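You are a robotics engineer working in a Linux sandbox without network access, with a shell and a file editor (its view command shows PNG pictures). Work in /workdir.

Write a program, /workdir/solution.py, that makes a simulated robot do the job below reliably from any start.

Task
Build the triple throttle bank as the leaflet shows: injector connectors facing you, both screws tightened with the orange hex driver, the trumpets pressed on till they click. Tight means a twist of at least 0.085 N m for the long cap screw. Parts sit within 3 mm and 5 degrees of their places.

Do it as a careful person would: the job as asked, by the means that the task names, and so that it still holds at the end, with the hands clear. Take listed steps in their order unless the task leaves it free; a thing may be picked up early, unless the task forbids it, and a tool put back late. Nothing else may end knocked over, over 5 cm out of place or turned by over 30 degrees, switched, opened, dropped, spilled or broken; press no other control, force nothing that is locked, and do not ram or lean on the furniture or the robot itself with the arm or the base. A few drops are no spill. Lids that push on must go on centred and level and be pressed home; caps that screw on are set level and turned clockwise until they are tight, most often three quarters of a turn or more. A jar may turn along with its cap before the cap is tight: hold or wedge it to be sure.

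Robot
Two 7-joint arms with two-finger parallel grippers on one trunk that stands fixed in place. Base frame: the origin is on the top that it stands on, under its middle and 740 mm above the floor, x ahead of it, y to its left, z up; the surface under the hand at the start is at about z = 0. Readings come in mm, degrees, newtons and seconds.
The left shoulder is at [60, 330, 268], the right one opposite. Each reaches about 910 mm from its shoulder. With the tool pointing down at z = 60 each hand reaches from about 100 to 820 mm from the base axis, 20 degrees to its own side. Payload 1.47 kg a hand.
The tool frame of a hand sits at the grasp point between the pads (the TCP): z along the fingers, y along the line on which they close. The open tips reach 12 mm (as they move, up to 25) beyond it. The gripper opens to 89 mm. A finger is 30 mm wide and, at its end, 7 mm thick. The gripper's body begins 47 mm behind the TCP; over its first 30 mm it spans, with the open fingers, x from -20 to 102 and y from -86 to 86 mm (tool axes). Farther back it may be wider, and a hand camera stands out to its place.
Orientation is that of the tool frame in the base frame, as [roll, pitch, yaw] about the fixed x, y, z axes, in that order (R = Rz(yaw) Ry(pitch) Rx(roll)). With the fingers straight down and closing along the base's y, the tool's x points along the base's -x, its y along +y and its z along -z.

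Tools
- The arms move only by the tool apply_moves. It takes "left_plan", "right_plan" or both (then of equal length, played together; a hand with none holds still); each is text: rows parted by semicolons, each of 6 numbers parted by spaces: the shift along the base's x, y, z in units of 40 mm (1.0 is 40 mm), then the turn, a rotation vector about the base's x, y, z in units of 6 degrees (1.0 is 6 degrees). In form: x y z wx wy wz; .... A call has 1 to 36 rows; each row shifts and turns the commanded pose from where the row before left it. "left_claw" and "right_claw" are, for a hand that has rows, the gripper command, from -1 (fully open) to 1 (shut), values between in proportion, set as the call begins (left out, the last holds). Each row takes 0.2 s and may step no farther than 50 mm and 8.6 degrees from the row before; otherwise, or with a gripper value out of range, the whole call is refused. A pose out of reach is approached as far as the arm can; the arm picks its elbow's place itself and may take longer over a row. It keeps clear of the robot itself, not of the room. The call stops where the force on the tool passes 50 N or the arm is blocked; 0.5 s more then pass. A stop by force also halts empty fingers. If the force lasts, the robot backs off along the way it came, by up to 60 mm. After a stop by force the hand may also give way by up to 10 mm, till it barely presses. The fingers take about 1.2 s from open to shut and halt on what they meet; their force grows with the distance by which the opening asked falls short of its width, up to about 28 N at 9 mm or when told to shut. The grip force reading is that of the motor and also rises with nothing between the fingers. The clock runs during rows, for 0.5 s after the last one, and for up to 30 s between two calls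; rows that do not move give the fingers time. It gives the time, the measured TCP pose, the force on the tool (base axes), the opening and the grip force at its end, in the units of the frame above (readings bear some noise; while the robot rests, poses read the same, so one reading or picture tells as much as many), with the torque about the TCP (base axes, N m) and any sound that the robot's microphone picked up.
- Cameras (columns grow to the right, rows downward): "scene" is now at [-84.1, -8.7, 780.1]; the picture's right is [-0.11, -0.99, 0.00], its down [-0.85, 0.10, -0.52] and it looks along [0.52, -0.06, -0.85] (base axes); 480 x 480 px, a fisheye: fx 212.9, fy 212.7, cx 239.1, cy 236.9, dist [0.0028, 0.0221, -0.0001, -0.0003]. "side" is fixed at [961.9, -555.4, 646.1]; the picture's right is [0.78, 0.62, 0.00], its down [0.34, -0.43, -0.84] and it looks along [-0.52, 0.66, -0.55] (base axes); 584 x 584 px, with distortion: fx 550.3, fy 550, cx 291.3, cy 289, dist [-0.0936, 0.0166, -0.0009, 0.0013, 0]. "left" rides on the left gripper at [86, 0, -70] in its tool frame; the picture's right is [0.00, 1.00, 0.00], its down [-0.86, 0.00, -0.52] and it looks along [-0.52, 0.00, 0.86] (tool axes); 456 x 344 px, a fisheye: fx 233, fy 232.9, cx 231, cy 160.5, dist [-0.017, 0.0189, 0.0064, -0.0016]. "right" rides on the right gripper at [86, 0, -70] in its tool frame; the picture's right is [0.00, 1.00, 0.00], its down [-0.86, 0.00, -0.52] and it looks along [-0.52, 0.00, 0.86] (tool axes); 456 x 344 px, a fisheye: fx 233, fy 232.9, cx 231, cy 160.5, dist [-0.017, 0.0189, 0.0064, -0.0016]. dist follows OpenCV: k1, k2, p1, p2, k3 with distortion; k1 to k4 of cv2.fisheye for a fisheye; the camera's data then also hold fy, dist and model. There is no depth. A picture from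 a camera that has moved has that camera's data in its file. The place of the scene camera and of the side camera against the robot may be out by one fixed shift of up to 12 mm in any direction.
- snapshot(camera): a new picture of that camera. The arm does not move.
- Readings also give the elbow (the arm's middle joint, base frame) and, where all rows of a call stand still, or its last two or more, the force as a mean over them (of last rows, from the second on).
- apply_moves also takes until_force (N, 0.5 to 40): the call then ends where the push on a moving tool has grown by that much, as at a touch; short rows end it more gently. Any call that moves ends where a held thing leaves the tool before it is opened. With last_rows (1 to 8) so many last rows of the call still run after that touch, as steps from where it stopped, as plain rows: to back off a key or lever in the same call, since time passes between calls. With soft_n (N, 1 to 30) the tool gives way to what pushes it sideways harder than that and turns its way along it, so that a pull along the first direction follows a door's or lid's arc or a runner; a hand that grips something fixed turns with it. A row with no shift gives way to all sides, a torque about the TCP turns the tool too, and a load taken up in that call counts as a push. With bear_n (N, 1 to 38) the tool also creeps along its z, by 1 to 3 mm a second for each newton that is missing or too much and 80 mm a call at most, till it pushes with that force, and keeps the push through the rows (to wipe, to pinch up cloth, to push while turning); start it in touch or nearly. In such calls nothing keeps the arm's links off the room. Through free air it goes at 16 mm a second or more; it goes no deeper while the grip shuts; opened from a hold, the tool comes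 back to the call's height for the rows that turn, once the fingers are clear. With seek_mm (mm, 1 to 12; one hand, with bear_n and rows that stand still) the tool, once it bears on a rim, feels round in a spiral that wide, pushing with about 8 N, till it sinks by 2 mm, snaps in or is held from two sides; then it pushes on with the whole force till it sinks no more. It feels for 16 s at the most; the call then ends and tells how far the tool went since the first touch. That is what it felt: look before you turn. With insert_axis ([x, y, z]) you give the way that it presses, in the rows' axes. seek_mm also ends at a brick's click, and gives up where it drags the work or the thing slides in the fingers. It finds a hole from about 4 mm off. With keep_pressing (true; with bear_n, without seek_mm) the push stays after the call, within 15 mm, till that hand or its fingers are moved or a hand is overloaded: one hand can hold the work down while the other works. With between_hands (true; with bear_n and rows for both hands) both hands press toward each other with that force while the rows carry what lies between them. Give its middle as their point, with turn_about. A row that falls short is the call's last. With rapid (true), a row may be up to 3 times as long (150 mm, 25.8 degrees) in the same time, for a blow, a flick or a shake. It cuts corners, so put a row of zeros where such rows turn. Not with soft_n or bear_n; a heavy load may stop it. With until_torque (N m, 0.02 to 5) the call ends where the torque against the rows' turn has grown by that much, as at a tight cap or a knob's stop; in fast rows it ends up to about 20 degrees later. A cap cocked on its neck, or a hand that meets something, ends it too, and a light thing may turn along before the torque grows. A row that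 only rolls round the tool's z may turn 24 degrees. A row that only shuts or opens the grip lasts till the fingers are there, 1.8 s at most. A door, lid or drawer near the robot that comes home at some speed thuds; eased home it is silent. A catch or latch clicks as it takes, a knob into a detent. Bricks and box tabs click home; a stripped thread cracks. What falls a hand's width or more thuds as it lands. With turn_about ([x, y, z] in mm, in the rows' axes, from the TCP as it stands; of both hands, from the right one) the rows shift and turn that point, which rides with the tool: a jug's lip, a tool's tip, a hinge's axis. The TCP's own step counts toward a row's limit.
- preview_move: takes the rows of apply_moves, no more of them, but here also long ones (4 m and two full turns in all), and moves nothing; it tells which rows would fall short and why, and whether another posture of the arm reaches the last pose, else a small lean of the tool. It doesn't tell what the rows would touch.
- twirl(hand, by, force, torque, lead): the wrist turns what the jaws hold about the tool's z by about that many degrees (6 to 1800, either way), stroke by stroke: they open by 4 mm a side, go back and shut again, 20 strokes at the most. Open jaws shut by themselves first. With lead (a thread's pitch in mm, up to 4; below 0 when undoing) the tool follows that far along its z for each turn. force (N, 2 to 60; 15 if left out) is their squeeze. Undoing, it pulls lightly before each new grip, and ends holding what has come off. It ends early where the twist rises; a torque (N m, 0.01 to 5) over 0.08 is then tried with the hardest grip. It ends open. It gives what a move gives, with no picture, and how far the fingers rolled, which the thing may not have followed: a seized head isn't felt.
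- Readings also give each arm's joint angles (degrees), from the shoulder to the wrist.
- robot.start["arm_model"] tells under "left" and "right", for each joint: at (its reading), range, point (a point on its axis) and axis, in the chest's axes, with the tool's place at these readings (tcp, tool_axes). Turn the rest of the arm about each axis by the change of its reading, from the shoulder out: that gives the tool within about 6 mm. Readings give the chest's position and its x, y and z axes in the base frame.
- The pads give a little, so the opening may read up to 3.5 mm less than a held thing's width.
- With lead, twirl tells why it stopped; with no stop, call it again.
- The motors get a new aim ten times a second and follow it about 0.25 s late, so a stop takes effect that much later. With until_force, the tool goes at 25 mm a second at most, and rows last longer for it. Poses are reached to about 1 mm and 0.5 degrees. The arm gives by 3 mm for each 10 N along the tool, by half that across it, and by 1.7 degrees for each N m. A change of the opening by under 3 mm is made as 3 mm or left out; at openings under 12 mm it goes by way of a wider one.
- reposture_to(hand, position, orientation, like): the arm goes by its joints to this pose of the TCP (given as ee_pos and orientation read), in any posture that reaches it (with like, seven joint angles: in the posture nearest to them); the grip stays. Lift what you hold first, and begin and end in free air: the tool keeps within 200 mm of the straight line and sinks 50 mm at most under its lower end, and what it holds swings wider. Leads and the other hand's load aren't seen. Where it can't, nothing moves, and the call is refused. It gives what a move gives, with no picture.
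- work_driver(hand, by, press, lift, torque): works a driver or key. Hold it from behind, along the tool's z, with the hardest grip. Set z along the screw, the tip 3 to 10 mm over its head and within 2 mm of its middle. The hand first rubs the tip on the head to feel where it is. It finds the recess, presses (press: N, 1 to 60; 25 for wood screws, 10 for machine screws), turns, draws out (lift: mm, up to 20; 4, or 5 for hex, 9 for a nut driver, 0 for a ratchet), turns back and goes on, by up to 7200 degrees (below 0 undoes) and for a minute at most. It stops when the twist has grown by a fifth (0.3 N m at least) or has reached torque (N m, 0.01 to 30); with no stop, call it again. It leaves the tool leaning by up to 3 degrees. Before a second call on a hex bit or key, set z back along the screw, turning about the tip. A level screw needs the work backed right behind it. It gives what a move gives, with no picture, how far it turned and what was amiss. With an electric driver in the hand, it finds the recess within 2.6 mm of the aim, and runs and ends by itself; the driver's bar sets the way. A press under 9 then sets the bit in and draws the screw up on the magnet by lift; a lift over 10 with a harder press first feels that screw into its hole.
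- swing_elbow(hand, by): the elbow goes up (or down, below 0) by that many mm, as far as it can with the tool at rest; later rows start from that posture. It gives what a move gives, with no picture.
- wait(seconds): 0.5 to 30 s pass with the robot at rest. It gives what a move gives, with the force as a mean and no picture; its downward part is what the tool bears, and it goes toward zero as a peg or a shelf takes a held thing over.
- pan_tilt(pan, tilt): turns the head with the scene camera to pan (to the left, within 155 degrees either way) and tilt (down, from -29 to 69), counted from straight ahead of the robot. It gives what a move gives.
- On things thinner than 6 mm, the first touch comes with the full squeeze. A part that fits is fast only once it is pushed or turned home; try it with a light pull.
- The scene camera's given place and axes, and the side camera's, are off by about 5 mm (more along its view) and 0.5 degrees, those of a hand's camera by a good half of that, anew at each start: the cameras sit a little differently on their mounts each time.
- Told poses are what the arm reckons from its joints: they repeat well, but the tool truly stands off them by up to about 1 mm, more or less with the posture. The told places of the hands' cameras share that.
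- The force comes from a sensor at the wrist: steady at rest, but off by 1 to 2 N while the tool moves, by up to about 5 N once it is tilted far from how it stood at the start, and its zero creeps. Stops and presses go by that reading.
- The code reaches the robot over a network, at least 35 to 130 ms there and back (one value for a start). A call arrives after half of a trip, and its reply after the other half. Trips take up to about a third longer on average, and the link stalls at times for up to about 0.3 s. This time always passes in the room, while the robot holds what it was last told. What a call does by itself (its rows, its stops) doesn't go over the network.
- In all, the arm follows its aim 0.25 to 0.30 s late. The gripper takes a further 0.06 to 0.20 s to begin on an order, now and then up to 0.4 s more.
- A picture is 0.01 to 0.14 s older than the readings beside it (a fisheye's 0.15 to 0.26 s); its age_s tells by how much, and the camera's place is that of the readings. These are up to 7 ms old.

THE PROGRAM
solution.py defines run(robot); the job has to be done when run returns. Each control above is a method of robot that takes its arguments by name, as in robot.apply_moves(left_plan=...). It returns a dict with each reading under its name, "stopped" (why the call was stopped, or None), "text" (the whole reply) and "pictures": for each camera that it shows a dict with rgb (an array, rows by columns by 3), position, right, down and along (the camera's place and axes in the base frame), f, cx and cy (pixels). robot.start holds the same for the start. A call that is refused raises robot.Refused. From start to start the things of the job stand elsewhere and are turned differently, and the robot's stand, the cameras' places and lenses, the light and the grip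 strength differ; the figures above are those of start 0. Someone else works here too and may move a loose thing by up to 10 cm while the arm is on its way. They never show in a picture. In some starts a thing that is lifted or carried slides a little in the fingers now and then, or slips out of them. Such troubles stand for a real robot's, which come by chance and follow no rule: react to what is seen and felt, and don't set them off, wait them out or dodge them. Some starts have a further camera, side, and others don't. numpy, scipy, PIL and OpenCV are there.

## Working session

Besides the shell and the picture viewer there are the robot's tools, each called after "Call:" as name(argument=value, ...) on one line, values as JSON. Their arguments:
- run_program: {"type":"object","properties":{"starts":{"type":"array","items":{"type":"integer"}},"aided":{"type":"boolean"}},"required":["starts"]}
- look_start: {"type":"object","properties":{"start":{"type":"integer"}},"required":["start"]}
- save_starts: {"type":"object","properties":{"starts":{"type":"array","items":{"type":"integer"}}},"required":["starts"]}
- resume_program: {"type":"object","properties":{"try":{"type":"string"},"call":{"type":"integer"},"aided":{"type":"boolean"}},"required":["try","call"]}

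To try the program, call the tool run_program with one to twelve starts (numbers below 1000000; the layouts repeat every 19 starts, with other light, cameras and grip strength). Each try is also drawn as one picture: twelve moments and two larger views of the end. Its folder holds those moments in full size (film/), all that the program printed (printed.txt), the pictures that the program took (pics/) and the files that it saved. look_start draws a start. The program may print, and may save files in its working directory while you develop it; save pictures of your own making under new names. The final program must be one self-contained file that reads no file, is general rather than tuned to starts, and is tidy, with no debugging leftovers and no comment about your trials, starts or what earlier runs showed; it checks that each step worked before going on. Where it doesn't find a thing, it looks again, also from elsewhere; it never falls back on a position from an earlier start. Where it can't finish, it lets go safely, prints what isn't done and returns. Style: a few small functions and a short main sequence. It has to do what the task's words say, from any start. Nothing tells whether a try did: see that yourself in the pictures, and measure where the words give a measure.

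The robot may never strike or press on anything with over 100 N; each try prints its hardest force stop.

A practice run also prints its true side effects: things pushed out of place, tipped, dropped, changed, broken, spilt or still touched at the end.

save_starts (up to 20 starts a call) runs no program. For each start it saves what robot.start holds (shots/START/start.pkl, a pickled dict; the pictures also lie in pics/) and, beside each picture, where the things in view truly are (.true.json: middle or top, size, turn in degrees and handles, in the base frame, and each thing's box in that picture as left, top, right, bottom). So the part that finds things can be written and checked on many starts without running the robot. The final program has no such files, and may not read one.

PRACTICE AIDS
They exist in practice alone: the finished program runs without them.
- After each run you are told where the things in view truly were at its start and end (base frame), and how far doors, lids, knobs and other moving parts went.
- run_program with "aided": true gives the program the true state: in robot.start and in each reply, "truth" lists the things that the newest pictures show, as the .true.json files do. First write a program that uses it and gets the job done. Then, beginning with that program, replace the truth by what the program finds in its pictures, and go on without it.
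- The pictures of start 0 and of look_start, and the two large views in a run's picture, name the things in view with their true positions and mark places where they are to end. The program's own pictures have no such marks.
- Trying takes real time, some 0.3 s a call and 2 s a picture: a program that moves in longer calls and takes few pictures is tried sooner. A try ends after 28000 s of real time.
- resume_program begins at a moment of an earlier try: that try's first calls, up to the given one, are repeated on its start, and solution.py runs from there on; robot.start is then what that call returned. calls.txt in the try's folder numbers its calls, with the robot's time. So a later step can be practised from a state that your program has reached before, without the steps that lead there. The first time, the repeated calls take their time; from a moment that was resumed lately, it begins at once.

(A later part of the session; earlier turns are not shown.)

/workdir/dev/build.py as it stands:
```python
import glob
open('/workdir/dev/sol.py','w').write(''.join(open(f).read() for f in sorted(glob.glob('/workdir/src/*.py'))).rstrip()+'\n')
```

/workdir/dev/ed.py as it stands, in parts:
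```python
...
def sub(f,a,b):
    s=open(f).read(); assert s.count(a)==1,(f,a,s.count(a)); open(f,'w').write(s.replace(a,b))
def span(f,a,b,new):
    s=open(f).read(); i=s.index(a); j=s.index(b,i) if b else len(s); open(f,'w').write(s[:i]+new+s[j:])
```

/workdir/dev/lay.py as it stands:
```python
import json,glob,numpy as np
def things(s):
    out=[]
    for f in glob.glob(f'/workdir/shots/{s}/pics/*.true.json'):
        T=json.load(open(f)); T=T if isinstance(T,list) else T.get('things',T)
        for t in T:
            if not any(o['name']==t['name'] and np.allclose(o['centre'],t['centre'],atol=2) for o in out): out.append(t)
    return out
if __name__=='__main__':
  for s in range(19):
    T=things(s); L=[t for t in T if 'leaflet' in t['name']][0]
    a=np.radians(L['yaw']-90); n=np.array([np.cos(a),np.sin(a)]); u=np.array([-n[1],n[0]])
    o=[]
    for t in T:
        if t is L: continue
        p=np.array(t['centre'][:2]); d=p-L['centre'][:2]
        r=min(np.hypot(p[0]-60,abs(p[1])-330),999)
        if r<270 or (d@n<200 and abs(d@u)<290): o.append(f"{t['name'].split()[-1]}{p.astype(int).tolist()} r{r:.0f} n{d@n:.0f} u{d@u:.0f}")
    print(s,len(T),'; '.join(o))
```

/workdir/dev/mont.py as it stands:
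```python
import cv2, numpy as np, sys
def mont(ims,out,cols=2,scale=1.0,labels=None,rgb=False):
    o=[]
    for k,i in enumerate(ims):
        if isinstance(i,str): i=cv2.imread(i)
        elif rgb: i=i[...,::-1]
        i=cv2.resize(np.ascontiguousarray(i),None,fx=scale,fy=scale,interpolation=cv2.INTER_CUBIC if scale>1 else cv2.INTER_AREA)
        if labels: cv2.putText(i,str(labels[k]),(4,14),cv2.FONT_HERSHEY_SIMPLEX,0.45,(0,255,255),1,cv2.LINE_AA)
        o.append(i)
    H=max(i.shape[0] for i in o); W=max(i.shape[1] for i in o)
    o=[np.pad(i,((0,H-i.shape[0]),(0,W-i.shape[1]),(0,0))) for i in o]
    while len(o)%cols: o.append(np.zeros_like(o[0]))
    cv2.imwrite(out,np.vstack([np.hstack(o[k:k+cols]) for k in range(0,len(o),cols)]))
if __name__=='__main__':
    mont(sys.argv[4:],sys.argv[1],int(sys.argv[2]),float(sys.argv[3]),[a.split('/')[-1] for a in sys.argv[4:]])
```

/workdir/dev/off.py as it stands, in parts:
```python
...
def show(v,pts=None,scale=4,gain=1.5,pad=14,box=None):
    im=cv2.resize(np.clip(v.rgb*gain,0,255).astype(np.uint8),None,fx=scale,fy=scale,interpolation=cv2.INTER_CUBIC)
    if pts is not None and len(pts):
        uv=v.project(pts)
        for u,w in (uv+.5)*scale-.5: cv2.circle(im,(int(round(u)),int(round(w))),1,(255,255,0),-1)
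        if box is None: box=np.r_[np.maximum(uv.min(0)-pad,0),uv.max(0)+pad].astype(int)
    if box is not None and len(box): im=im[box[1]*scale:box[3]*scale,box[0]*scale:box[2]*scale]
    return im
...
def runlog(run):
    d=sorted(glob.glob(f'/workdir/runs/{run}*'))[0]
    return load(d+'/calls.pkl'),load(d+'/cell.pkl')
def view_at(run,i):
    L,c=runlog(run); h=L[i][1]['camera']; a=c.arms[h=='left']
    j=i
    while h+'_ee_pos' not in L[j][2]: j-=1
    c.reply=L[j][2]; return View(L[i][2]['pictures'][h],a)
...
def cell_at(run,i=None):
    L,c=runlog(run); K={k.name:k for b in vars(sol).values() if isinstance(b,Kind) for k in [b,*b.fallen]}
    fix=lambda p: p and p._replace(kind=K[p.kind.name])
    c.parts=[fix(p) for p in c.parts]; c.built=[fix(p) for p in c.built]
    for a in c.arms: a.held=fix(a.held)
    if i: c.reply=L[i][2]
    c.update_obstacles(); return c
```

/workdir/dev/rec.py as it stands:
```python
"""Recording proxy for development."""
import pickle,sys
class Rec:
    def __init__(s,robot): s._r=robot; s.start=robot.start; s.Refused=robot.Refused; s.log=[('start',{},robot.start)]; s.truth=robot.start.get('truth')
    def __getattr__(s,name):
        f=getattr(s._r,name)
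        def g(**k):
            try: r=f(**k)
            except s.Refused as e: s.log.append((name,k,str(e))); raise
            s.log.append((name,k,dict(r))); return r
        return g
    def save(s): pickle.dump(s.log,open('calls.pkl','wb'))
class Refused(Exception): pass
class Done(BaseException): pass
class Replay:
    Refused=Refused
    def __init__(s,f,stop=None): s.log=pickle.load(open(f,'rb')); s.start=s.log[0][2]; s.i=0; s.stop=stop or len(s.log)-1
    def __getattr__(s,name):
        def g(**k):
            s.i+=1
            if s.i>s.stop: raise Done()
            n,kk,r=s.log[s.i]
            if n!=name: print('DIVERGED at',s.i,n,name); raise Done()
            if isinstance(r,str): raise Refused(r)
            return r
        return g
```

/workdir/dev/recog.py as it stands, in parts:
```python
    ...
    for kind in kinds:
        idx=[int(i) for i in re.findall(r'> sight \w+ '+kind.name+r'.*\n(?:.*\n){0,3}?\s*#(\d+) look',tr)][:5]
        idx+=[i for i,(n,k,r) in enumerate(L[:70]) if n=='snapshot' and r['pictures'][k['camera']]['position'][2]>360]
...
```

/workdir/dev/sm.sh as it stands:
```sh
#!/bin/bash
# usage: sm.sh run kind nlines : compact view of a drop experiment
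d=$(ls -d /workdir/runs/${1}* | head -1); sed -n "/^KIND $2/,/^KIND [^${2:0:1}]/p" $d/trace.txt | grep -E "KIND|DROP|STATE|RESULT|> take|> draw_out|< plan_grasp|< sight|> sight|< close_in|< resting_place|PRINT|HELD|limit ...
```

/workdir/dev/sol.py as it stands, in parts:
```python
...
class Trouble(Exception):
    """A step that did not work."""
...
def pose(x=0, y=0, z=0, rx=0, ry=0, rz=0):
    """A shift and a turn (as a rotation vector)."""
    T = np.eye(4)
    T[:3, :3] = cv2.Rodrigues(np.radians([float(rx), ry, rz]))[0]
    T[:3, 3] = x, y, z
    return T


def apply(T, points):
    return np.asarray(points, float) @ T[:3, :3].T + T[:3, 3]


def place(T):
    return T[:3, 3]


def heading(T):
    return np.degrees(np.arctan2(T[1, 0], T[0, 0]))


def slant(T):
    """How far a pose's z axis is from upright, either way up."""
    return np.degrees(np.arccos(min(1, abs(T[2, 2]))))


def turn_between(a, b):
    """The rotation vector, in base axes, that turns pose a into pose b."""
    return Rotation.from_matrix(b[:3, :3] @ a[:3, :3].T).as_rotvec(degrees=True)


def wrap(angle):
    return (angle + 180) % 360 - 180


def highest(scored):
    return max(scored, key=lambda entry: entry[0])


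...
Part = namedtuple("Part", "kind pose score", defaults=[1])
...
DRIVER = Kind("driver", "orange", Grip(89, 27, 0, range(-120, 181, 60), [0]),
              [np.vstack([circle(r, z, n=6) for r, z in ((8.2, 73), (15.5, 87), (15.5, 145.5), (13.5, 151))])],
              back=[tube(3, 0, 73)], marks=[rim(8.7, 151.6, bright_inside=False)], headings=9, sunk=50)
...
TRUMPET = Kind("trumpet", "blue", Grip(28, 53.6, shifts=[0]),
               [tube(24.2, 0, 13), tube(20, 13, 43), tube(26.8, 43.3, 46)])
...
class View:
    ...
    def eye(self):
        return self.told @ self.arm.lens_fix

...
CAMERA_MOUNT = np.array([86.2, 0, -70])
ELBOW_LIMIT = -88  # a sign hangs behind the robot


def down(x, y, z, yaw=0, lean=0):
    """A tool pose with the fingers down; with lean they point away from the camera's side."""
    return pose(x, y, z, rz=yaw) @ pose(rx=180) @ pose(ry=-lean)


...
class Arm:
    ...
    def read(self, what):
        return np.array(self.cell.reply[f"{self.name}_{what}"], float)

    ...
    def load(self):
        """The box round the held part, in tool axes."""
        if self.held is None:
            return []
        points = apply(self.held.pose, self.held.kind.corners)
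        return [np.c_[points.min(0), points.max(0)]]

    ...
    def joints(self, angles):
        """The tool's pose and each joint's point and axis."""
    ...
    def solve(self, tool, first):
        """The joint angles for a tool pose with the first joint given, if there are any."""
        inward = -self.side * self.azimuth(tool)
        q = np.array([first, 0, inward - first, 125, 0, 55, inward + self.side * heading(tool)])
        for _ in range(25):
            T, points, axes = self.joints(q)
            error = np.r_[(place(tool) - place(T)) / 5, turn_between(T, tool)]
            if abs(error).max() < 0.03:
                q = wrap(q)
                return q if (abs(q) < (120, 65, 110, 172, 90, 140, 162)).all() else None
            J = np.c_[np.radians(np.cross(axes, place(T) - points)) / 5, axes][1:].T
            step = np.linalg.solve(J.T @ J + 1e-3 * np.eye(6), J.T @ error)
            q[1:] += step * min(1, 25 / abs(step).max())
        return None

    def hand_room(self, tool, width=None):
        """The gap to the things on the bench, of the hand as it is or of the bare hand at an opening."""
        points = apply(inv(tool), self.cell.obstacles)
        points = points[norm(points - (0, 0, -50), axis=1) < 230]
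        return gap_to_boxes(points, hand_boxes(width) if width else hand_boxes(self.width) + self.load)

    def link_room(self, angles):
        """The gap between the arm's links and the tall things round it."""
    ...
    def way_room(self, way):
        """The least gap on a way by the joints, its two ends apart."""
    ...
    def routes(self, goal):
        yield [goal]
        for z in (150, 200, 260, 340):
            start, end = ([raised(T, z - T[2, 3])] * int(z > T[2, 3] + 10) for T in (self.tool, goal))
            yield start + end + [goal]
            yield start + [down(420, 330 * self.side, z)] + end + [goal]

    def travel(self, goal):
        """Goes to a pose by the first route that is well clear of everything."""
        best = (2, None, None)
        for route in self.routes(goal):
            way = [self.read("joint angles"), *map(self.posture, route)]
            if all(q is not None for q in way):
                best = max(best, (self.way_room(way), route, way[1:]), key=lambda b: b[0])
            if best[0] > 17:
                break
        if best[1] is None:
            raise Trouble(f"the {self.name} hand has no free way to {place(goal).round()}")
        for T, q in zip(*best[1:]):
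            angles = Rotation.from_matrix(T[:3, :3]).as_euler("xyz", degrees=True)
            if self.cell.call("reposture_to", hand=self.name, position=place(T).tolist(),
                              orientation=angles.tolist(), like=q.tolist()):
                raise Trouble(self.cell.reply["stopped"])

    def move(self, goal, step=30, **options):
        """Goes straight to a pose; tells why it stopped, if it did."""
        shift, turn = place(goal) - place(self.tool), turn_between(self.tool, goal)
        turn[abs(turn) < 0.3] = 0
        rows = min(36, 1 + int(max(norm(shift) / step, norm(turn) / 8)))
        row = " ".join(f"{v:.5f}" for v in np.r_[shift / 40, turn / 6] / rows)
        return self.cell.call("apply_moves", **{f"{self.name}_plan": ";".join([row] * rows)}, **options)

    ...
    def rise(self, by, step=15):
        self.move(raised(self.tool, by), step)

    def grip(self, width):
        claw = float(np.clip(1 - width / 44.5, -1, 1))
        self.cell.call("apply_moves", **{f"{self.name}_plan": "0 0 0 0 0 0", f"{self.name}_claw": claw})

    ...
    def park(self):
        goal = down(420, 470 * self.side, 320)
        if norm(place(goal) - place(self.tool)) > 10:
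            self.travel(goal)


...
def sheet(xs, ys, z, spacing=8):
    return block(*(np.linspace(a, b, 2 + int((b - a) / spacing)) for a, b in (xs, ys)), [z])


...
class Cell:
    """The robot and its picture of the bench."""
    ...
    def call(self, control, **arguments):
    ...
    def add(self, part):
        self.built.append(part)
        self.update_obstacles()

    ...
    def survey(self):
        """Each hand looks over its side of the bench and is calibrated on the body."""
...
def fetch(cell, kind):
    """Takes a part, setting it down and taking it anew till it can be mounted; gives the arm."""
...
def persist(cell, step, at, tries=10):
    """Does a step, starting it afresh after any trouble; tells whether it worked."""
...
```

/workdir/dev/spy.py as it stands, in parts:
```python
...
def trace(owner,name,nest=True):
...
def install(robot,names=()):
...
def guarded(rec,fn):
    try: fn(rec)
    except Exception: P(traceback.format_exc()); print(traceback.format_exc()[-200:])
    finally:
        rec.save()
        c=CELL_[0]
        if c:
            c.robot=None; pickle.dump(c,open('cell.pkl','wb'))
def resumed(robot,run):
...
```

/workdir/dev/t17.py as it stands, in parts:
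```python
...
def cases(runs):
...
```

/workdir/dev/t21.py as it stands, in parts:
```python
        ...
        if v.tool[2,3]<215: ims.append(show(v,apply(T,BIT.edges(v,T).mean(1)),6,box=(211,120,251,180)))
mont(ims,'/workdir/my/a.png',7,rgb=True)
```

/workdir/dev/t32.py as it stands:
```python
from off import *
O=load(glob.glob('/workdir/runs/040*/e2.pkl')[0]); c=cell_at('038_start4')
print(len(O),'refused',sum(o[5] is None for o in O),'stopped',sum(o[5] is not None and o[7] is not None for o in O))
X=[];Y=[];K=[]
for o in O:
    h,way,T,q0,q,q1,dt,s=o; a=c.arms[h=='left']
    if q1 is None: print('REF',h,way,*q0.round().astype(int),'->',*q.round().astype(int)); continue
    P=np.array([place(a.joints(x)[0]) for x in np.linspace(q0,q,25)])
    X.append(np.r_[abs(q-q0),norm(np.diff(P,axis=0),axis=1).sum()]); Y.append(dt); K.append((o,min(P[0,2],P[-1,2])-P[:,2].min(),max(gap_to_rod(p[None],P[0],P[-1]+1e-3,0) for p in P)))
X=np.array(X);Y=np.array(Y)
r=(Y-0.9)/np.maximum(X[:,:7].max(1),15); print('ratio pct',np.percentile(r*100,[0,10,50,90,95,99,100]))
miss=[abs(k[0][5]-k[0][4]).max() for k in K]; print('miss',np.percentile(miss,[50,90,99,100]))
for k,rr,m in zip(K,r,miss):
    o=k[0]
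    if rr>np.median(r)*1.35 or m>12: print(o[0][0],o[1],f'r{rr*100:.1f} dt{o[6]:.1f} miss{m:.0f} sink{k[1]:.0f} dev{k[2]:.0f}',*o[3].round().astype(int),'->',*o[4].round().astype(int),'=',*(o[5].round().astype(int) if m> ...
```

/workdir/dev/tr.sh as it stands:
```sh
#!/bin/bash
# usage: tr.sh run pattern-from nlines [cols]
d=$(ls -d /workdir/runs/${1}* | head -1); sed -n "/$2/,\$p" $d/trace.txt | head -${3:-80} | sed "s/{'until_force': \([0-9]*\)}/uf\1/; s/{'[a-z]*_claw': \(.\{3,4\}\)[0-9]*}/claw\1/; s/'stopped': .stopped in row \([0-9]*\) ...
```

```bash
cd /workdir/dev && python3 - <<'E'
from off import *
out=[]
for run,i in (('037_start4',1061),('038_start4',970),('038_start4',1581)):
    L,_=runlog(run); j=i-1
    while not isinstance(L[j][2],dict) or 'left_joint angles' not in L[j][2]: j-=1
    r=L[j][2]; out.append((dict(hand='left',position=r['left_ee_pos'],orientation=r['left_orientation'],like=r['left_joint angles']),L[i][1]))
    print(out[-1][0]); runlog.cache_clear()
pickle.dump(out,open('cases.pkl','wb'))
E
cat > e3.py <<'E'
import sol, numpy as np, pickle
from sol import *
def run(robot):
    cell=Cell(robot); arm=cell.arms[1]; arm.park(); arm.grip(50)
    def go(tag,dz=0,**k):
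        cell.call('wait',seconds=0.5); t=cell.reply['clock']; k['position']=list(np.add(k['position'],(0,0,dz)))
        try: s=cell.call('reposture_to',**k); print(tag,dz,f"{cell.reply['clock']-t:.1f}s",str(s)[:20],*arm.read('joint angles').round().astype(int))
        except Trouble as e: print(tag,dz,'REFUSED')
    for a,b in pickle.load(open('/workdir/dev/cases.pkl','rb')):
        for dz in (60,0):
            arm.park(); go('a',dz,**a); go(' b',dz,**b)
        arm.park(); go(' b from park',**b)
    arm.park()
E
cd .. && cat > solution.py <<'E'
import sys; sys.path.insert(0,'/workdir/dev')
from e3 import run
E
```

```text
{'hand': 'left', 'position': [398.8, 450.5, 107.7], 'orientation': [-179.8, 38.1, 51.4], 'like': [28.7, 35.4, -65.1, 115.2, 36.1, 93.4, -4.4]}
{'hand': 'left', 'position': [289.0, 399.0, 150.2], 'orientation': [180.0, 37.9, -86.9], 'like': [30.0, -36.7, -14.3, 165.2, -45.1, 74.5, -45.3]}
{'hand': 'left', 'position': [419.6, 330.4, 200.0], 'orientation': [-180.0, 0.1, 0.2], 'like': [26.9, -21.5, -25.2, 141.0, -10.5, 59.1, 8.9]}
```

Call:
run_program(starts=[4], aided=true)

```text
start 4: the program ran to its end; ended at 93 s after 41 calls; force stops 0; side effects: none; picture: runs/041_start4/film.png
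truly, at the start (base frame, mm): seat seal middle [599.0, -99.0, 6.0], turned 42.0 degrees; rail injector middle [447.0, -211.0, 34.0], turned 135.0 degrees; seat seal middle [575.0, -480.0, 6.0], turned 2.0 degrees; rail injector middle [333.0, -167.0, 34.0], turned 47.0 degrees; seat seal middle [566.0, -172.0, 6.0], turned -50.0 degrees; rail injector middle [476.0, -459.0, 34.0], turned 70.0 degrees; rail spacer middle [542.0, -32.0, 15.0], turned -157.0 degrees; rail spacer middle [526.0, -317.0, 15.0], turned -35.0 degrees; fuel rail middle [574.0, 114.0, 16.0], turned 88.0 degrees; long cap screw middle [490.0, 203.0, 30.0], turned 90.0 degrees; long cap screw middle [490.0, 247.0, 30.0], turned 90.0 degrees; intake trumpet middle [372.0, 252.0, 23.0], turned -99.0 degrees; intake trumpet middle [563.0, 434.0, 23.0], turned -134.0 degrees; intake trumpet middle [424.0, 331.0, 23.0], turned -167.0 degrees; triple bank leaflet middle [185.0, -23.0, 133.0], turned 88.0 degrees; large hex driver middle [570.0, 325.0, 80.0], turned 90.0 degrees
truly, at the end (base frame, mm): seat seal middle [599.0, -99.0, 6.0], turned 42.0 degrees; rail injector middle [447.0, -211.0, 34.0], turned 135.0 degrees; seat seal middle [575.0, -480.0, 6.0], turned 2.0 degrees; rail injector middle [333.0, -167.0, 34.0], turned 47.0 degrees; seat seal middle [566.0, -172.0, 6.0], turned -50.0 degrees; rail injector middle [476.0, -459.0, 34.0], turned 70.0 degrees; rail spacer middle [542.0, -32.0, 15.0], turned -157.0 degrees; rail spacer middle [526.0, -317.0, 15.0], turned -35.0 degrees; fuel rail middle [574.0, 114.0, 16.0], turned 88.0 degrees; long cap screw middle [490.0, 203.0, 30.0], turned 90.0 degrees; long cap screw middle [490.0, 247.0, 30.0], turned 90.0 degrees; intake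 trumpet middle [372.0, 252.0, 23.0], turned -99.0 degrees; intake trumpet middle [563.0, 434.0, 23.0], turned -134.0 degrees; intake trumpet middle [424.0, 331.0, 23.0], turned -167.0 degrees; large hex driver middle [570.0, 325.0, 80.0], turned 90.0 degrees; triple bank leaflet middle [185.0, -23.0, 133.0], turned 88.0 degrees
a 60 1.9s None 31 27 -68 112 30 98 1
 b 60 3.8s None 22 15 -73 127 49 90 -150
a 0 2.0s None 27 33 -63 115 35 92 -3
 b 0 3.9s None 12 24 -63 129 55 88 -158
 b from park 0 3.8s None 12 24 -63 128 55 88 -158
a 60 1.8s None 25 -43 -7 160 -39 83 -54
 b 60 2.9s None -22 31 -29 91 46 109 -148
a 0 1.7s None 30 -37 -15 165 -45 75 -45
 b 0 3.0s None -19 37 -32 94 49 106 -153
 b from park 0 3.7s None -20 37 -31 94 49 105 -153
a 60 1.5s None 22 -24 -19 134 -8 69 8
 b 60 2.6s None 0 -14 8 154 30 -13 -22
a 0 1.3s None 25 -21 -24 141 -10 59 8
 b 0 2.6s None 13 -3 -9 158 10 -27 -7
 b from park 0 2.9s None 12 -3 -7 158 13 -27 -8
```

```bash
cd /workdir && cat > dev/e2.py <<'E'
"""Which leaned postures does reposture_to take with a load?"""
import sol, numpy as np, pickle
from sol import *
def go(arm,T,q):
    c=arm.cell; c.call('wait',seconds=0.5); t0=c.reply['clock']; q0=arm.read('joint angles')
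    ang=Rotation.from_matrix(T[:3,:3]).as_euler('xyz',degrees=True)
    try: s=c.call('reposture_to',hand=arm.name,position=place(T).tolist(),orientation=ang.tolist(),like=q.tolist())
    except Trouble as e: return (q0,q,None,-1,str(e))
    return (q0,q,arm.read('joint angles'),c.reply['clock']-t0,s)
def run(robot):
    cell=Cell(robot); out=[]; rng=np.random.default_rng(1); cell.survey()
    try:
      for kind in (TRUMPET,DRIVER):
        arm=fetch(cell,kind); arm.rise(60); n=0
        while n<70:
            T=down(rng.uniform(400,560),arm.side*rng.uniform(280,500),rng.uniform(160,290),rng.uniform(-180,180),rng.choice([-52,-52,38,-25,20,0]))
            q=arm.solve(T,rng.choice([0,15,30,30,45,60]))
            if q is None or arm.link_room(q)<15 or arm.hand_room(T)<15 or arm.way_room([arm.read('joint angles'),q])<15: continue
            n+=1; out.append((arm.name,kind.name,T,*go(arm,T,q)))
        persist(cell,recover,None,3)
    finally: pickle.dump(out,open('e2.pkl','wb')); print(len(out))
E
cat > solution.py <<'E'
import sys; sys.path.insert(0,'/workdir/dev')
from e2 import run
E
```

```text
(no output)
```

Call:
run_program(starts=[4], aided=true)

```text
start 4: the program ran to its end; ended at 743 s after 401 calls; force stops 0; side effects: none; picture: runs/042_start4/film.png
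truly, at the start (base frame, mm): seat seal middle [599.0, -99.0, 6.0], turned 42.0 degrees; rail injector middle [447.0, -211.0, 34.0], turned 135.0 degrees; seat seal middle [575.0, -480.0, 6.0], turned 2.0 degrees; rail injector middle [333.0, -167.0, 34.0], turned 47.0 degrees; seat seal middle [566.0, -172.0, 6.0], turned -50.0 degrees; rail injector middle [476.0, -459.0, 34.0], turned 70.0 degrees; rail spacer middle [542.0, -32.0, 15.0], turned -157.0 degrees; rail spacer middle [526.0, -317.0, 15.0], turned -35.0 degrees; fuel rail middle [574.0, 114.0, 16.0], turned 88.0 degrees; long cap screw middle [490.0, 203.0, 30.0], turned 90.0 degrees; long cap screw middle [490.0, 247.0, 30.0], turned 90.0 degrees; intake trumpet middle [372.0, 252.0, 23.0], turned -99.0 degrees; intake trumpet middle [563.0, 434.0, 23.0], turned -134.0 degrees; intake trumpet middle [424.0, 331.0, 23.0], turned -167.0 degrees; triple bank leaflet middle [185.0, -23.0, 133.0], turned 88.0 degrees; large hex driver middle [570.0, 325.0, 80.0], turned 90.0 degrees
truly, at the end (base frame, mm): seat seal middle [599.0, -99.0, 6.0], turned 42.0 degrees; rail injector middle [447.0, -211.0, 34.0], turned 135.0 degrees; seat seal middle [575.0, -480.0, 6.0], turned 2.0 degrees; rail injector middle [333.0, -167.0, 34.0], turned 47.0 degrees; seat seal middle [566.0, -172.0, 6.0], turned -50.0 degrees; rail injector middle [476.0, -459.0, 34.0], turned 70.0 degrees; rail spacer middle [542.0, -32.0, 15.0], turned -157.0 degrees; rail spacer middle [526.0, -317.0, 15.0], turned -35.0 degrees; fuel rail middle [574.0, 114.0, 16.0], turned 88.0 degrees; long cap screw middle [490.0, 203.0, 30.0], turned 90.0 degrees; long cap screw middle [490.0, 247.0, 30.0], turned 90.0 degrees; intake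 trumpet middle [372.0, 252.0, 23.0], turned -99.0 degrees; intake trumpet middle [501.0, 478.0, 23.0], turned -135.0 degrees; intake trumpet middle [424.0, 331.0, 23.0], turned -167.0 degrees; large hex driver middle [570.0, 325.0, 80.0], turned 89.0 degrees
140
```

```bash
cd /workdir/dev && sed -i 's/040\*/042*/' t32.py && python3 t32.py | head -50; grep -c . ../runs/038_start4/calls.txt; sed -n '1578,1584p' ../runs/038_start4/calls.txt | cut -c1-250; python3 - <<'E'
from off import *
L,_=runlog('038_start4'); print(L[1580][2]['text'] if 'text' in L[1580][2] else L[1580][2].keys())
E
```

```text
140 refused 8 stopped 0
REF left trumpet 16 16 -3 109 -44 85 133 -> 15 -2 -24 123 23 72 -125
REF left trumpet 45 -49 -56 161 5 16 -60 -> 45 -26 -31 144 -77 59 106
REF left trumpet 45 -49 -56 161 5 16 -60 -> 45 7 -16 124 -40 86 140
REF left trumpet 14 -5 -34 138 54 68 -130 -> 45 -5 -29 122 -48 92 128
REF left trumpet 1 -29 -17 169 -29 -12 14 -> 60 36 -52 85 -16 100 121
REF left driver 7 -2 -9 114 0 68 -49 -> 60 -55 -78 155 -46 27 153
REF left driver 45 -24 -74 129 36 50 -99 -> 15 -1 4 136 -71 53 123
REF left driver 26 -3 -8 121 -49 86 123 -> 30 -16 -61 142 62 35 -112
ratio pct [1.6 1.8 2.  2.5 2.7 4.  5. ]
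miss [ 1.6  4.7  8.9 10.5]
l trumpet r2.7 dt3.2 miss1 sink9 dev74 14 12 -49 118 48 74 52 -> 30 9 -31 109 -31 102 138 =
l trumpet r5.0 dt2.3 miss2 sink0 dev10 30 -16 -64 132 46 58 -110 -> 15 -5 -36 138 54 68 -130 =
l trumpet r3.1 dt3.1 miss1 sink16 dev36 14 -5 -34 138 54 68 -130 -> 30 -24 -37 143 -17 58 -128 =
l driver r2.8 dt3.2 miss0 sink0 dev14 32 -12 -64 128 26 71 61 -> 30 34 -32 75 -11 119 143 =
l driver r3.3 dt2.5 miss0 sink0 dev22 19 8 -25 119 4 54 -123 -> 45 -24 -74 129 37 50 -99 =
l driver r2.8 dt2.3 miss10 sink0 dev27 45 -24 -74 129 36 50 -99 -> 30 0 -39 120 15 80 -149 =
l driver r4.3 dt2.4 miss2 sink0 dev8 46 -22 -65 127 -7 42 -34 -> 45 4 -38 126 -42 60 -63 =
1582
1578 2518.2 s apply_moves
1579 2519.7 s reposture_to
1580 2521.3 s reposture_to
1581 2523.5 s apply_moves
1582 2525.8 s apply_moves
clock: 2521.3
left_ee_pos: [419.6, 330.4, 200.0]
left_orientation: [-180.0, 0.1, 0.2]
left_contact_force: [0.3, -0.5, 0.4]
left_wrist_torque: [0.06, 0.03, 0.01]
left_width: 30.8
left_grip_force: 28.5
left_joint angles: [26.9, -21.5, -25.2, 141.0, -10.5, 59.1, 8.9]
left_elbow: [13.8, 379.1, 557.9]
right_ee_pos: [420.2, -469.4, 320.0]
right_orientation: [179.9, 0.1, 0.1]
right_contact_force: [0.8, 0.5, 0.1]
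right_wrist_torque: [-0.03, 0.18, -0.02]
right_width: 88.8
right_grip_force: 0.0
right_joint angles: [29.0, -25.1, -40.6, 119.5, -16.3, 80.6, -6.2]
right_elbow: [-0.9, -403.1, 550.1]
chest position: [-0.1, -0.2, 268.0]
chest axes: [[1.0, 0.0001, 0.0], [-0.0001, 1.0, 0.0], [0.0, 0.0, 1.0]]
head pan, tilt: [-12.3, 51.4]
hardest press of base, trunk or arm so far: 61 N
stops so far: 9
```

```bash
cd /workdir/dev && cat > t33.py <<'E'
from off import *
O=load(glob.glob('/workdir/runs/042*/e2.pkl')[0]); c=cell_at('038_start4'); a=c.arms[1]
cases=[(o[3],o[4],'REF' if o[5] is None else ('slow' if (o[6]-0.9)/max(15,abs(o[4]-o[3]).max())>0.026 else 'ok')) for o in O]
A=np.array
cases+=[(A([28.7,35.4,-65.1,115.2,36.1,93.4,-4.4]),A([15,27,-67,128,57,90,-159.]),'ref*'),(A([30.0,-36.7,-14.3,165.2,-45.1,74.5,-45.3]),A([-20,36.3,-30.6,93.6,48.4,105,-152.9]),'det*'),(A([26.9,-21.5,-25.2,141.0,-10.5,59.1,8.9]),A([15,-3,-10,158,12.5,-27,-8.]),'ref*')]
F=[]
for q0,q,k in cases:
    Ts=[a.joints(x)[0] for x in np.linspace(q0,q,41)]
    up=Ts[0][:3,:3].T@[0,0,1]
    tilt=[np.degrees(np.arccos(np.clip((T[:3,:3]@up)[2],-1,1))) for T in Ts]
    sl=[slant(T) for T in Ts]
    w=turn_between(Ts[0],Ts[-1])
    dev=max(min(norm(turn_between(pose(0,0,0,*w*s)@Ts[0],T)) for s in np.linspace(0,1,21)) for T in Ts[::4])
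    P=A([place(T) for T in Ts])
    F.append((k,max(tilt),tilt[-1],max(tilt)-tilt[-1],max(sl)-max(sl[0],sl[-1]),dev,min(P[0,2],P[-1,2])-P[:,2].min(),abs(q-q0).max(),norm(w)))
names='maxtilt endtilt extra slantextra dev sink dq turn'.split()
ok=A([f[1:] for f in F if f[0]=='ok']); print(names); print('ok max',ok.max(0)); print('ok 90',np.percentile(ok,90,axis=0))
for f in F:
    if f[0]!='ok': print(f[0],A(f[1:]))
E
python3 t33.py
```

```text
['maxtilt', 'endtilt', 'extra', 'slantextra', 'dev', 'sink', 'dq', 'turn']
ok max [ 90.4  90.2  41.2   6.2 140.  101.6 283.9 174.1]
ok 90 [ 89.9  89.9  15.    0.3 106.   13.4 204.8 160.8]
REF [ 74.1  27.   47.1   0.  114.8  25.4 257.9 150.4]
slow [90.  90.   0.   0.  24.   9.4 86.2 93.1]
REF [ 29.6   0.   29.6   0.   29.3  30.4 166.1  90.7]
REF [ 47.1   0.   47.1   0.   46.9  14.5 199.4 137.9]
slow [ 1.8  0.2  1.6  0.   1.8  0.  28.  29.1]
REF [ 78.    0.3  77.7   0.   77.8  20.1 257.5 176.6]
slow [51.8 51.8  0.   0.   3.6 15.9 70.5 73.9]
REF [ 33.1   0.   33.1   0.   33.1  70.7 112.4 113.2]
slow [90.  90.   0.   0.  14.2  0.  82.  98.8]
slow [52.1 52.1  0.   0.   0.8  0.  41.5 78.9]
REF [ 37.9  37.9   0.    0.   93.4   0.  202.5 179.2]
slow [52.1 52.1  0.   0.   8.4  0.  49.1 83.9]
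REF [ 44.6   0.2  44.4   0.   44.7   0.  221.8  99.9]
slow [28.  26.8  1.2  0.   9.1  0.  50.  91.5]
REF [ 59.5   0.2  59.2   0.   59.1  14.6 235.3 120.8]
slow [62.9 62.9  0.   0.   3.2  0.  34.8 96.4]
ref* [ 85.8  85.8   0.    0.   14.9   1.9 154.6 141.5]
det* [ 93.3  93.3   0.    0.   37.8   0.  107.6  93.4]
ref* [51.6 51.6  0.   0.   6.  15.3 86.1 51.6]
```

```bash
cd /workdir/dev && cat ed.py && python3 - <<'E'
from ed import *
span(E,'    def travel(self, goal):','    def move(self','''    def travel(self, goal):
        """Goes to a pose by the first route that is well clear of everything."""
        best = (2, None)
        for route in self.routes(goal):
            way = [self.read("joint angles"), *map(self.posture, route)]
            if all(q is not None for q in way):
                best = highest([best, (self.way_room(way), way)])
            if best[0] > 17:
                break
        if best[1] is None:
            raise Trouble(f"the {self.name} hand has no free way to {place(goal).round()}")
        for a, b in zip(best[1], best[1][1:]):
            stages = 1 + int(abs(b - a).max() / STAGE) * bool(self.held)
            for q in np.linspace(a, b, 1 + stages)[1:]:
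                self.reposture(q)

    def reposture(self, angles):
        T = self.joints(angles)[0]
        orientation = Rotation.from_matrix(T[:3, :3]).as_euler("xyz", degrees=True)
        if self.cell.call("reposture_to", hand=self.name, position=place(T).tolist(),
                          orientation=orientation.tolist(), like=angles.tolist()):
            raise Trouble(self.cell.reply["stopped"])

''')
sub(E,'ELBOW_LIMIT = -88  # a sign hangs behind the robot\n','ELBOW_LIMIT = -88  # a sign hangs behind the robot\nSTAGE = 45  # with a load the robot declines wider swings of a joint, or takes ways of its own\n')
E
python3 build.py; sed -n '/def travel/,/def move/p' ../src/e_arm.py | tail -15
cat > e4.py <<'E'
import sol, spy, numpy as np
from sol import *
def run(robot):
    r=spy.install(robot)
    def go(r):
        c=spy.resumed(r,'038_start4'); a=c.arm=c.arms[1]
        print(a.held and a.held.kind.name, a.width)
        a.held=a.held or Part(DRIVER.fallen[0],np.eye(4))
        q0=a.read('joint angles'); q1=np.array([15.0,-2.978984867837852,-10.110805673044155,157.62632534100157,12.515510570290303,-26.889785301074596,-8.223556782309942])
        for n in (1,2,4,8):
            for k,q in enumerate(np.linspace(q0,q1,n+1)[1:]):
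                t=c.reply['clock']
                try: a.reposture(q); print(n,k,'ok',round(c.reply['clock']-t,1),place(a.tool).round())
                except Trouble as e: print(n,k,'REF',place(a.joints(q)[0]).round()); break
            else: break
            try: a.reposture(q0)
            except Trouble: print('no way back')
    spy.guarded(r,go)
E
cd ..; cat > solution.py <<'E'
import sys; sys.path.insert(0,'/workdir/dev')
from e4 import run
E
```

```text
A,B,C,D,E,F,G,H=['/workdir/src/'+n+'.py' for n in 'a_geometry b_things c_vision d_search e_arm f_cell g_handling h_steps'.split()]
def sub(f,a,b):
    s=open(f).read(); assert s.count(a)==1,(f,a,s.count(a)); open(f,'w').write(s.replace(a,b))
def span(f,a,b,new):
    s=open(f).read(); i=s.index(a); j=s.index(b,i) if b else len(s); open(f,'w').write(s[:i]+new+s[j:])
        if best[1] is None:
            raise Trouble(f"the {self.name} hand has no free way to {place(goal).round()}")
        for a, b in zip(best[1], best[1][1:]):
            stages = 1 + int(abs(b - a).max() / STAGE) * bool(self.held)
            for q in np.linspace(a, b, 1 + stages)[1:]:
                self.reposture(q)

    def reposture(self, angles):
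        T = self.joints(angles)[0]
        orientation = Rotation.from_matrix(T[:3, :3]).as_euler("xyz", degrees=True)
        if self.cell.call("reposture_to", hand=self.name, position=place(T).tolist(),
                          orientation=orientation.tolist(), like=angles.tolist()):
            raise Trouble(self.cell.reply["stopped"])

    def move(self, goal, step=30, **options):
```

Call:
resume_program(try="038_start4", call=1580, aided=true)

```text
start 4: the program ran to its end; ended at 2526 s after 4 calls; force stops 0; side effects: bank driver is still touched; picture: runs/043_start4/film.png
truly, at the start (base frame, mm): seat seal middle [599.0, -99.0, 6.0], turned 42.0 degrees; rail injector middle [447.0, -211.0, 34.0], turned 135.0 degrees; seat seal middle [575.0, -480.0, 6.0], turned 2.0 degrees; rail injector middle [333.0, -167.0, 34.0], turned 47.0 degrees; seat seal middle [566.0, -172.0, 6.0], turned -50.0 degrees; rail injector middle [476.0, -459.0, 34.0], turned 70.0 degrees; rail spacer middle [542.0, -32.0, 15.0], turned -157.0 degrees; rail spacer middle [526.0, -317.0, 15.0], turned -35.0 degrees; fuel rail middle [574.0, 114.0, 16.0], turned 88.0 degrees; long cap screw middle [490.0, 203.0, 30.0], turned 90.0 degrees; long cap screw middle [490.0, 247.0, 30.0], turned 90.0 degrees; intake trumpet middle [372.0, 252.0, 23.0], turned -99.0 degrees; intake trumpet middle [563.0, 434.0, 23.0], turned -134.0 degrees; intake trumpet middle [424.0, 331.0, 23.0], turned -167.0 degrees; triple bank leaflet middle [185.0, -23.0, 133.0], turned 88.0 degrees; large hex driver middle [570.0, 325.0, 80.0], turned 90.0 degrees
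truly, at the end (base frame, mm): 
fallen driver 30.8
1 0 REF [553. 326. 194.]
2 0 ok 1.7 [516. 295. 177.]
2 1 ok 1.7 [553. 327. 193.]
```

```bash
cd /workdir/dev && python3 - <<'E'
from ed import *
sub(E,'''                q = wrap(q)
                return q if (abs(q) < (120, 65, 110, 172, 90, 140, 162)).all() else None
''','''                return wrap(q) if all(low < a < high for a, (low, high) in zip(wrap(q), JOINT_RANGES)) else None
''')
sub(E,'ELBOW_LIMIT = -88','JOINT_RANGES = [(-120, 120), (-65, 65), (-110, 110), (0, 172), (-90, 90), (12, 140), (-162, 162)]\nELBOW_LIMIT = -88')
E
python3 build.py
./sm.sh 038_start4 injector 26; ./sm.sh 038_start4 screw 30; cat drops.py
```

```text
KIND injector
> sight right injector[441.0 -216.2 0.0 h42.0] s0.63 0
< sight injector[440.9 -217.0 0.0 h44.0] s0.51
< plan_grasp ([0.0 -0.0 79.9 h-15.0] True)
< close_in injector[441.2 -217.4 0.0 h44.6] s0.88
> take right injector[441.2 -217.4 0.0 h44.6] s0.88 [0.0 -0.0 79.9 h-15.0]
DROP injector 
#264 HELD injector err(tool) [-20.5   6.2 130.1] tilt 90 dyaw -105 w 0.0
STATE [([423.0, -304.0, 15.0], 90), ([333.0, -167.0, 34.0], 0), ([476.0, -459.0, 34.0], 0)]
> sight right fallen injector[419.5 -295.5 0.0 h87.7] s0.43 0
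< sight fallen injector[419.8 -296.2 0.0 h88.9] s0.51
< plan_grasp (None False)
> draw_out right fallen injector[419.8 -296.2 0.0 h88.9] s0.51
> sight right fallen injector[438.6 -296.2 0.0 h88.9] s0.51 1
< sight fallen injector[427.1 -298.0 -0.0 h87.5] s0.48
< plan_grasp (None False)
> draw_out right fallen injector[427.1 -298.0 -0.0 h87.5] s0.48
> sight right fallen injector[445.8 -298.0 -0.0 h87.5] s0.48 2
< sight fallen injector[430.5 -297.9 0.0 h86.2] s0.40
< plan_grasp (None False)
> draw_out right fallen injector[430.5 -297.9 0.0 h86.2] s0.40
> sight right fallen injector[449.3 -297.9 0.0 h86.2] s0.40 3
< sight fallen injector[429.9 -297.2 0.0 h89.5] s0.47
< plan_grasp (None False)
> draw_out right fallen injector[429.9 -297.2 0.0 h89.5] s0.47
> sight right fallen injector[448.6 -297.2 0.0 h89.5] s0.47 4
KIND screw
< plan_grasp ([6.0 -0.0 66.9 h0.0] True)
< close_in screw[489.2 247.6 4.0 h-0.0] s1.00
> take left screw[489.2 247.6 4.0 h-0.0] s1.00 [6.0 -0.0 66.9 h0.0]
DROP screw 
STATE []
> sight left fallen screw[492.0 368.6 -0.0 h32.0] s0.46 0
< sight fallen screw[491.2 368.2 -0.0 h32.4] s0.53
< plan_grasp ([0.0 0.0 25.9 h-0.0] False)
< close_in fallen screw[491.6 368.4 -0.0 h32.3] s0.87
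> take left fallen screw[491.6 368.4 -0.0 h32.3] s0.87 [0.0 0.0 25.9 h-0.0]
< resting_place fallen screw[560.0 120.0 0.0 h0.0] s1.00
> sight left fallen screw[560.0 120.0 0.0 h0.0] s1.00 0
< sight fallen screw[560.0 120.8 -0.0 h0.1] s0.50
< plan_grasp ([3.5 0.0 29.8 h-0.0 t38.0] False)
< close_in fallen screw[560.0 120.5 -0.0 h0.5] s0.77
> take left fallen screw[560.0 120.5 -0.0 h0.5] s0.77 [3.5 0.0 29.8 h-0.0 t38.0]
PRINT Trouble: there is no room to set the screw down.
PRINT Trouble: there is no room to set the screw down.
PRINT Trouble: there is no room to set the screw down.
RESULT screw False
PRINT Trouble: there is no room to set the screw down.
PRINT Trouble: there is no room to set the screw down.
KIND driver
"""Where things were dropped and where they landed."""
import sys; sys.path.insert(0,'/workdir/dev')
from off import *
for d in sorted(sum([glob.glob(f'/workdir/runs/{a}*') for a in sys.argv[1:]],[])):
    L=load(d+'/calls.pkl'); seen=set()
    for i,(n,k,r) in enumerate(L):
        if not isinstance(r,dict): continue
        if 'left the tool' in str(r.get('stopped')) and not any('claw' in x for x in k):
            h='left' if 'left hand' in r['stopped'] else 'right'; j=i-1
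            while h+'_ee_pos' not in L[j][2]: j-=1
            print(d.split('/')[-1],f'#{i}',n,np.round(L[j][2][h+'_ee_pos']),'->',np.round(r[h+'_ee_pos']),'w',L[j][2][h+'_width'],r[h+'_width'],r.get('heard'))
        for t in r.get('truth') or []:
            if t['tilt']>25 and t['foot_top_z'][0]<32 and (key:=(t['name'],tuple(np.round(np.array(t['centre'])/8)))) not in seen:
                seen.add(key); print('     lying',f'#{i}',t['name'],t['centre'],'tilt',t['tilt'])
```

```bash
cd /workdir/dev && ./tr.sh 038_start4 'draw_out right fallen injector.430.5' 16 150; python3 - <<'E'
from off import *
from PIL import Image
import re
t=open(glob.glob('/workdir/runs/038_start4/trace.txt')[0]).read()
i=t.index('> sight right fallen injector[449.3'); n=int(re.search(r'#(\d+) look',t[i:]).group(1))
v=view_at('038_start4',n); c=cell_at('038_start4',n-1)
for f in c.fixtures: print(place(f.pose),heading(f.pose),f.size)
P=np.vstack([apply(f.pose,sheet(*np.outer(f.size,(-.5,.5)),32)) for f in c.fixtures if f.pose[1,3]<-100])
Image.fromarray(show(v,P,4,pad=40)).save('/workdir/my/a.png')
E
```

```text
> draw_out right fallen injector[430.5 -297.9 0.0 h86.2] s0.40
#294 437s r [428.0 -289.6 159.1 h-25.3] F [ 0.6  0.1 -0.6] w 0.0 claw1.0 
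#295 438s repos r [433.3 -305.3 128.8 h0.0] F [0.7 0.3 0. ] w 0.0  
#296 442s r [433.3 -305.1 69.1 h-0.1] F [ 0.5  0.2 -0.1] w 0.0 uf8 
#297 448s r [433.9 -305.4 43.4 h-0.1] F [ 0.3 -0.1  0.5] w 0.0 uf2 {TOUCH r29}
#298 451s r [471.0 -305.0 43.0 h-0.1] F [ 0.2  0.  -0.2] w 0.0 uf10 
#299 454s r [471.1 -305.6 127.9 h-0.1] F [ 0.2  0.2 -0.1] w 0.0  
> sight right fallen injector[449.3 -297.9 0.0 h86.2] s0.40 3
#300 455s repos r [429.3 -299.8 158.4 h4.6] F [ 0.4  0.  -0.1] w 0.0  
#302 look TRUE injector [431.0, -305.0, 11.0] y-3.0 t90
= fit_part () injector[327.5 -162.6 0.0 h159.2] s1.00 -> injector[327.3 -162.5 0.0 h158.8] s0.81
= fit_part () fallen injector[299.8 -141.2 0.0 h111.1] s1.00 -> fallen injector[299.4 -142.6 0.0 h114.9] s0.44
= fit_part () fallen injector[299.6 -142.2 0.0 h168.9] s1.00 -> fallen injector[300.5 -142.4 -0.0 h168.7] s0.46
= fit_part () injector[441.9 -306.9 0.0 h67.8] s1.00 -> injector[441.8 -307.6 0.0 h68.4] s0.29
= fit_part () fallen injector[429.9 -297.2 0.0 h89.4] s1.00 -> fallen injector[429.9 -297.2 0.0 h89.5] s0.71
= fit_part () fallen injector[429.9 -306.9 0.0 h-93.8] s1.00 -> fallen injector[430.0 -306.8 0.0 h-93.4] s0.50
[570. 325.   0.] 90.0 [62. 40.]
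[489. 226.   0.] 90.0 [104.  42.]
[ 385. -326.    0.] 90.0 [172.  46.]
```

View /workdir/my/a.png

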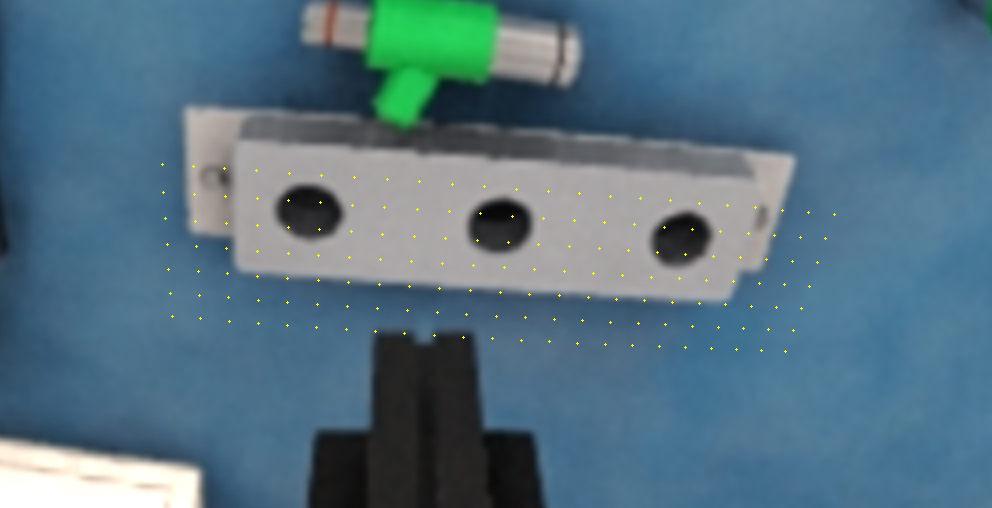

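```bash
cd /workdir && for d in runs/03[78]*; do echo $d; grep -h "> draw_out" $d/trace.txt | sed 's/^ *> draw_out //' | awk '{k=$2$3; sub(/\[.*/,"",k); n[k]++; if(n[k]<=4) print}' ; done | cut -c1-90; cd dev; ./sm.sh 038_start4 driver 40 | cut -c1-120
```

```text
runs/037_start10
runs/037_start4
runs/038_start10
right fallen injector[531.6 -7.3 -0.0 h75.9] s0.50
right fallen spacer[435.5 -268.0 -0.0 h-88.0] s0.67
right fallen spacer[570.7 -108.4 -0.0 h52.4] s0.49
right fallen spacer[569.5 -109.6 -0.0 h52.5] s0.53
right fallen spacer[567.8 -110.5 -0.0 h51.4] s0.59
runs/038_start4
right fallen injector[419.8 -296.2 0.0 h88.9] s0.51
right fallen injector[427.1 -298.0 -0.0 h87.5] s0.48
right fallen injector[430.5 -297.9 0.0 h86.2] s0.40
right fallen injector[429.9 -297.2 0.0 h89.5] s0.47
left fallen driver[519.9 87.1 -0.0 h87.4] s0.59
left fallen driver[520.2 87.0 0.0 h87.1] s0.60
left fallen driver[521.0 86.0 0.0 h86.5] s0.60
left fallen driver[521.8 86.2 -0.0 h86.1] s0.59
KIND driver
> sight left driver[570.0 325.8 4.0 h30.0] s0.68 0
< sight driver[569.9 325.9 4.0 h29.9] s0.57
< plan_grasp ([-0.0 0.0 113.8 h0.0] True)
< close_in driver[572.7 327.4 4.0 h31.7] s0.89
> take left driver[572.7 327.4 4.0 h31.7] s0.89 [-0.0 0.0 113.8 h0.0]
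DROP driver 
STATE []
> sight left fallen driver[420.0 170.1 0.0 h-4.5] s0.56 0
< sight fallen driver[419.6 170.5 -0.0 h-4.3] s0.62
< plan_grasp ([3.4 0.0 29.7 h-0.0 t38.0] False)
< close_in fallen driver[420.1 170.5 -0.0 h-4.6] s1.00
> take left fallen driver[420.1 170.5 -0.0 h-4.6] s1.00 [3.4 0.0 29.7 h-0.0 t38.0]
< resting_place driver[572.7 327.4 4.0 h31.7] s1.00
> sight left driver[572.7 327.4 4.0 h31.7] s1.00 0
< sight driver[569.9 326.4 4.0 h92.2] s0.57
< plan_grasp ([0.0 0.0 113.8 h-60.0] True)
< close_in driver[569.7 326.2 4.0 h91.4] s0.99
> take left driver[569.7 326.2 4.0 h91.4] s0.99 [0.0 0.0 113.8 h-60.0]
RESULT driver True
DROP driver plate
STATE []
> sight left fallen driver[519.5 86.9 -0.0 h87.4] s0.57 0
< sight fallen driver[519.9 87.1 -0.0 h87.4] s0.59
< plan_grasp (None False)
> draw_out left fallen driver[519.9 87.1 -0.0 h87.4] s0.59
> sight left fallen driver[538.7 87.1 -0.0 h87.4] s0.59 1
< sight fallen driver[520.2 87.0 0.0 h87.1] s0.60
< plan_grasp (None False)
> draw_out left fallen driver[520.2 87.0 0.0 h87.1] s0.60
> sight left fallen driver[539.0 87.0 0.0 h87.1] s0.60 2
< sight fallen driver[521.0 86.0 0.0 h86.5] s0.60
< plan_grasp (None False)
> draw_out left fallen driver[521.0 86.0 0.0 h86.5] s0.60
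> sight left fallen driver[539.8 86.0 0.0 h86.5] s0.60 3
< sight fallen driver[521.8 86.2 -0.0 h86.1] s0.59
< plan_grasp (None False)
> draw_out left fallen driver[521.8 86.2 -0.0 h86.1] s0.59
> sight left fallen driver[540.6 86.2 -0.0 h86.1] s0.59 4
< sight fallen driver[522.2 86.0 0.0 h86.0] s0.61
```

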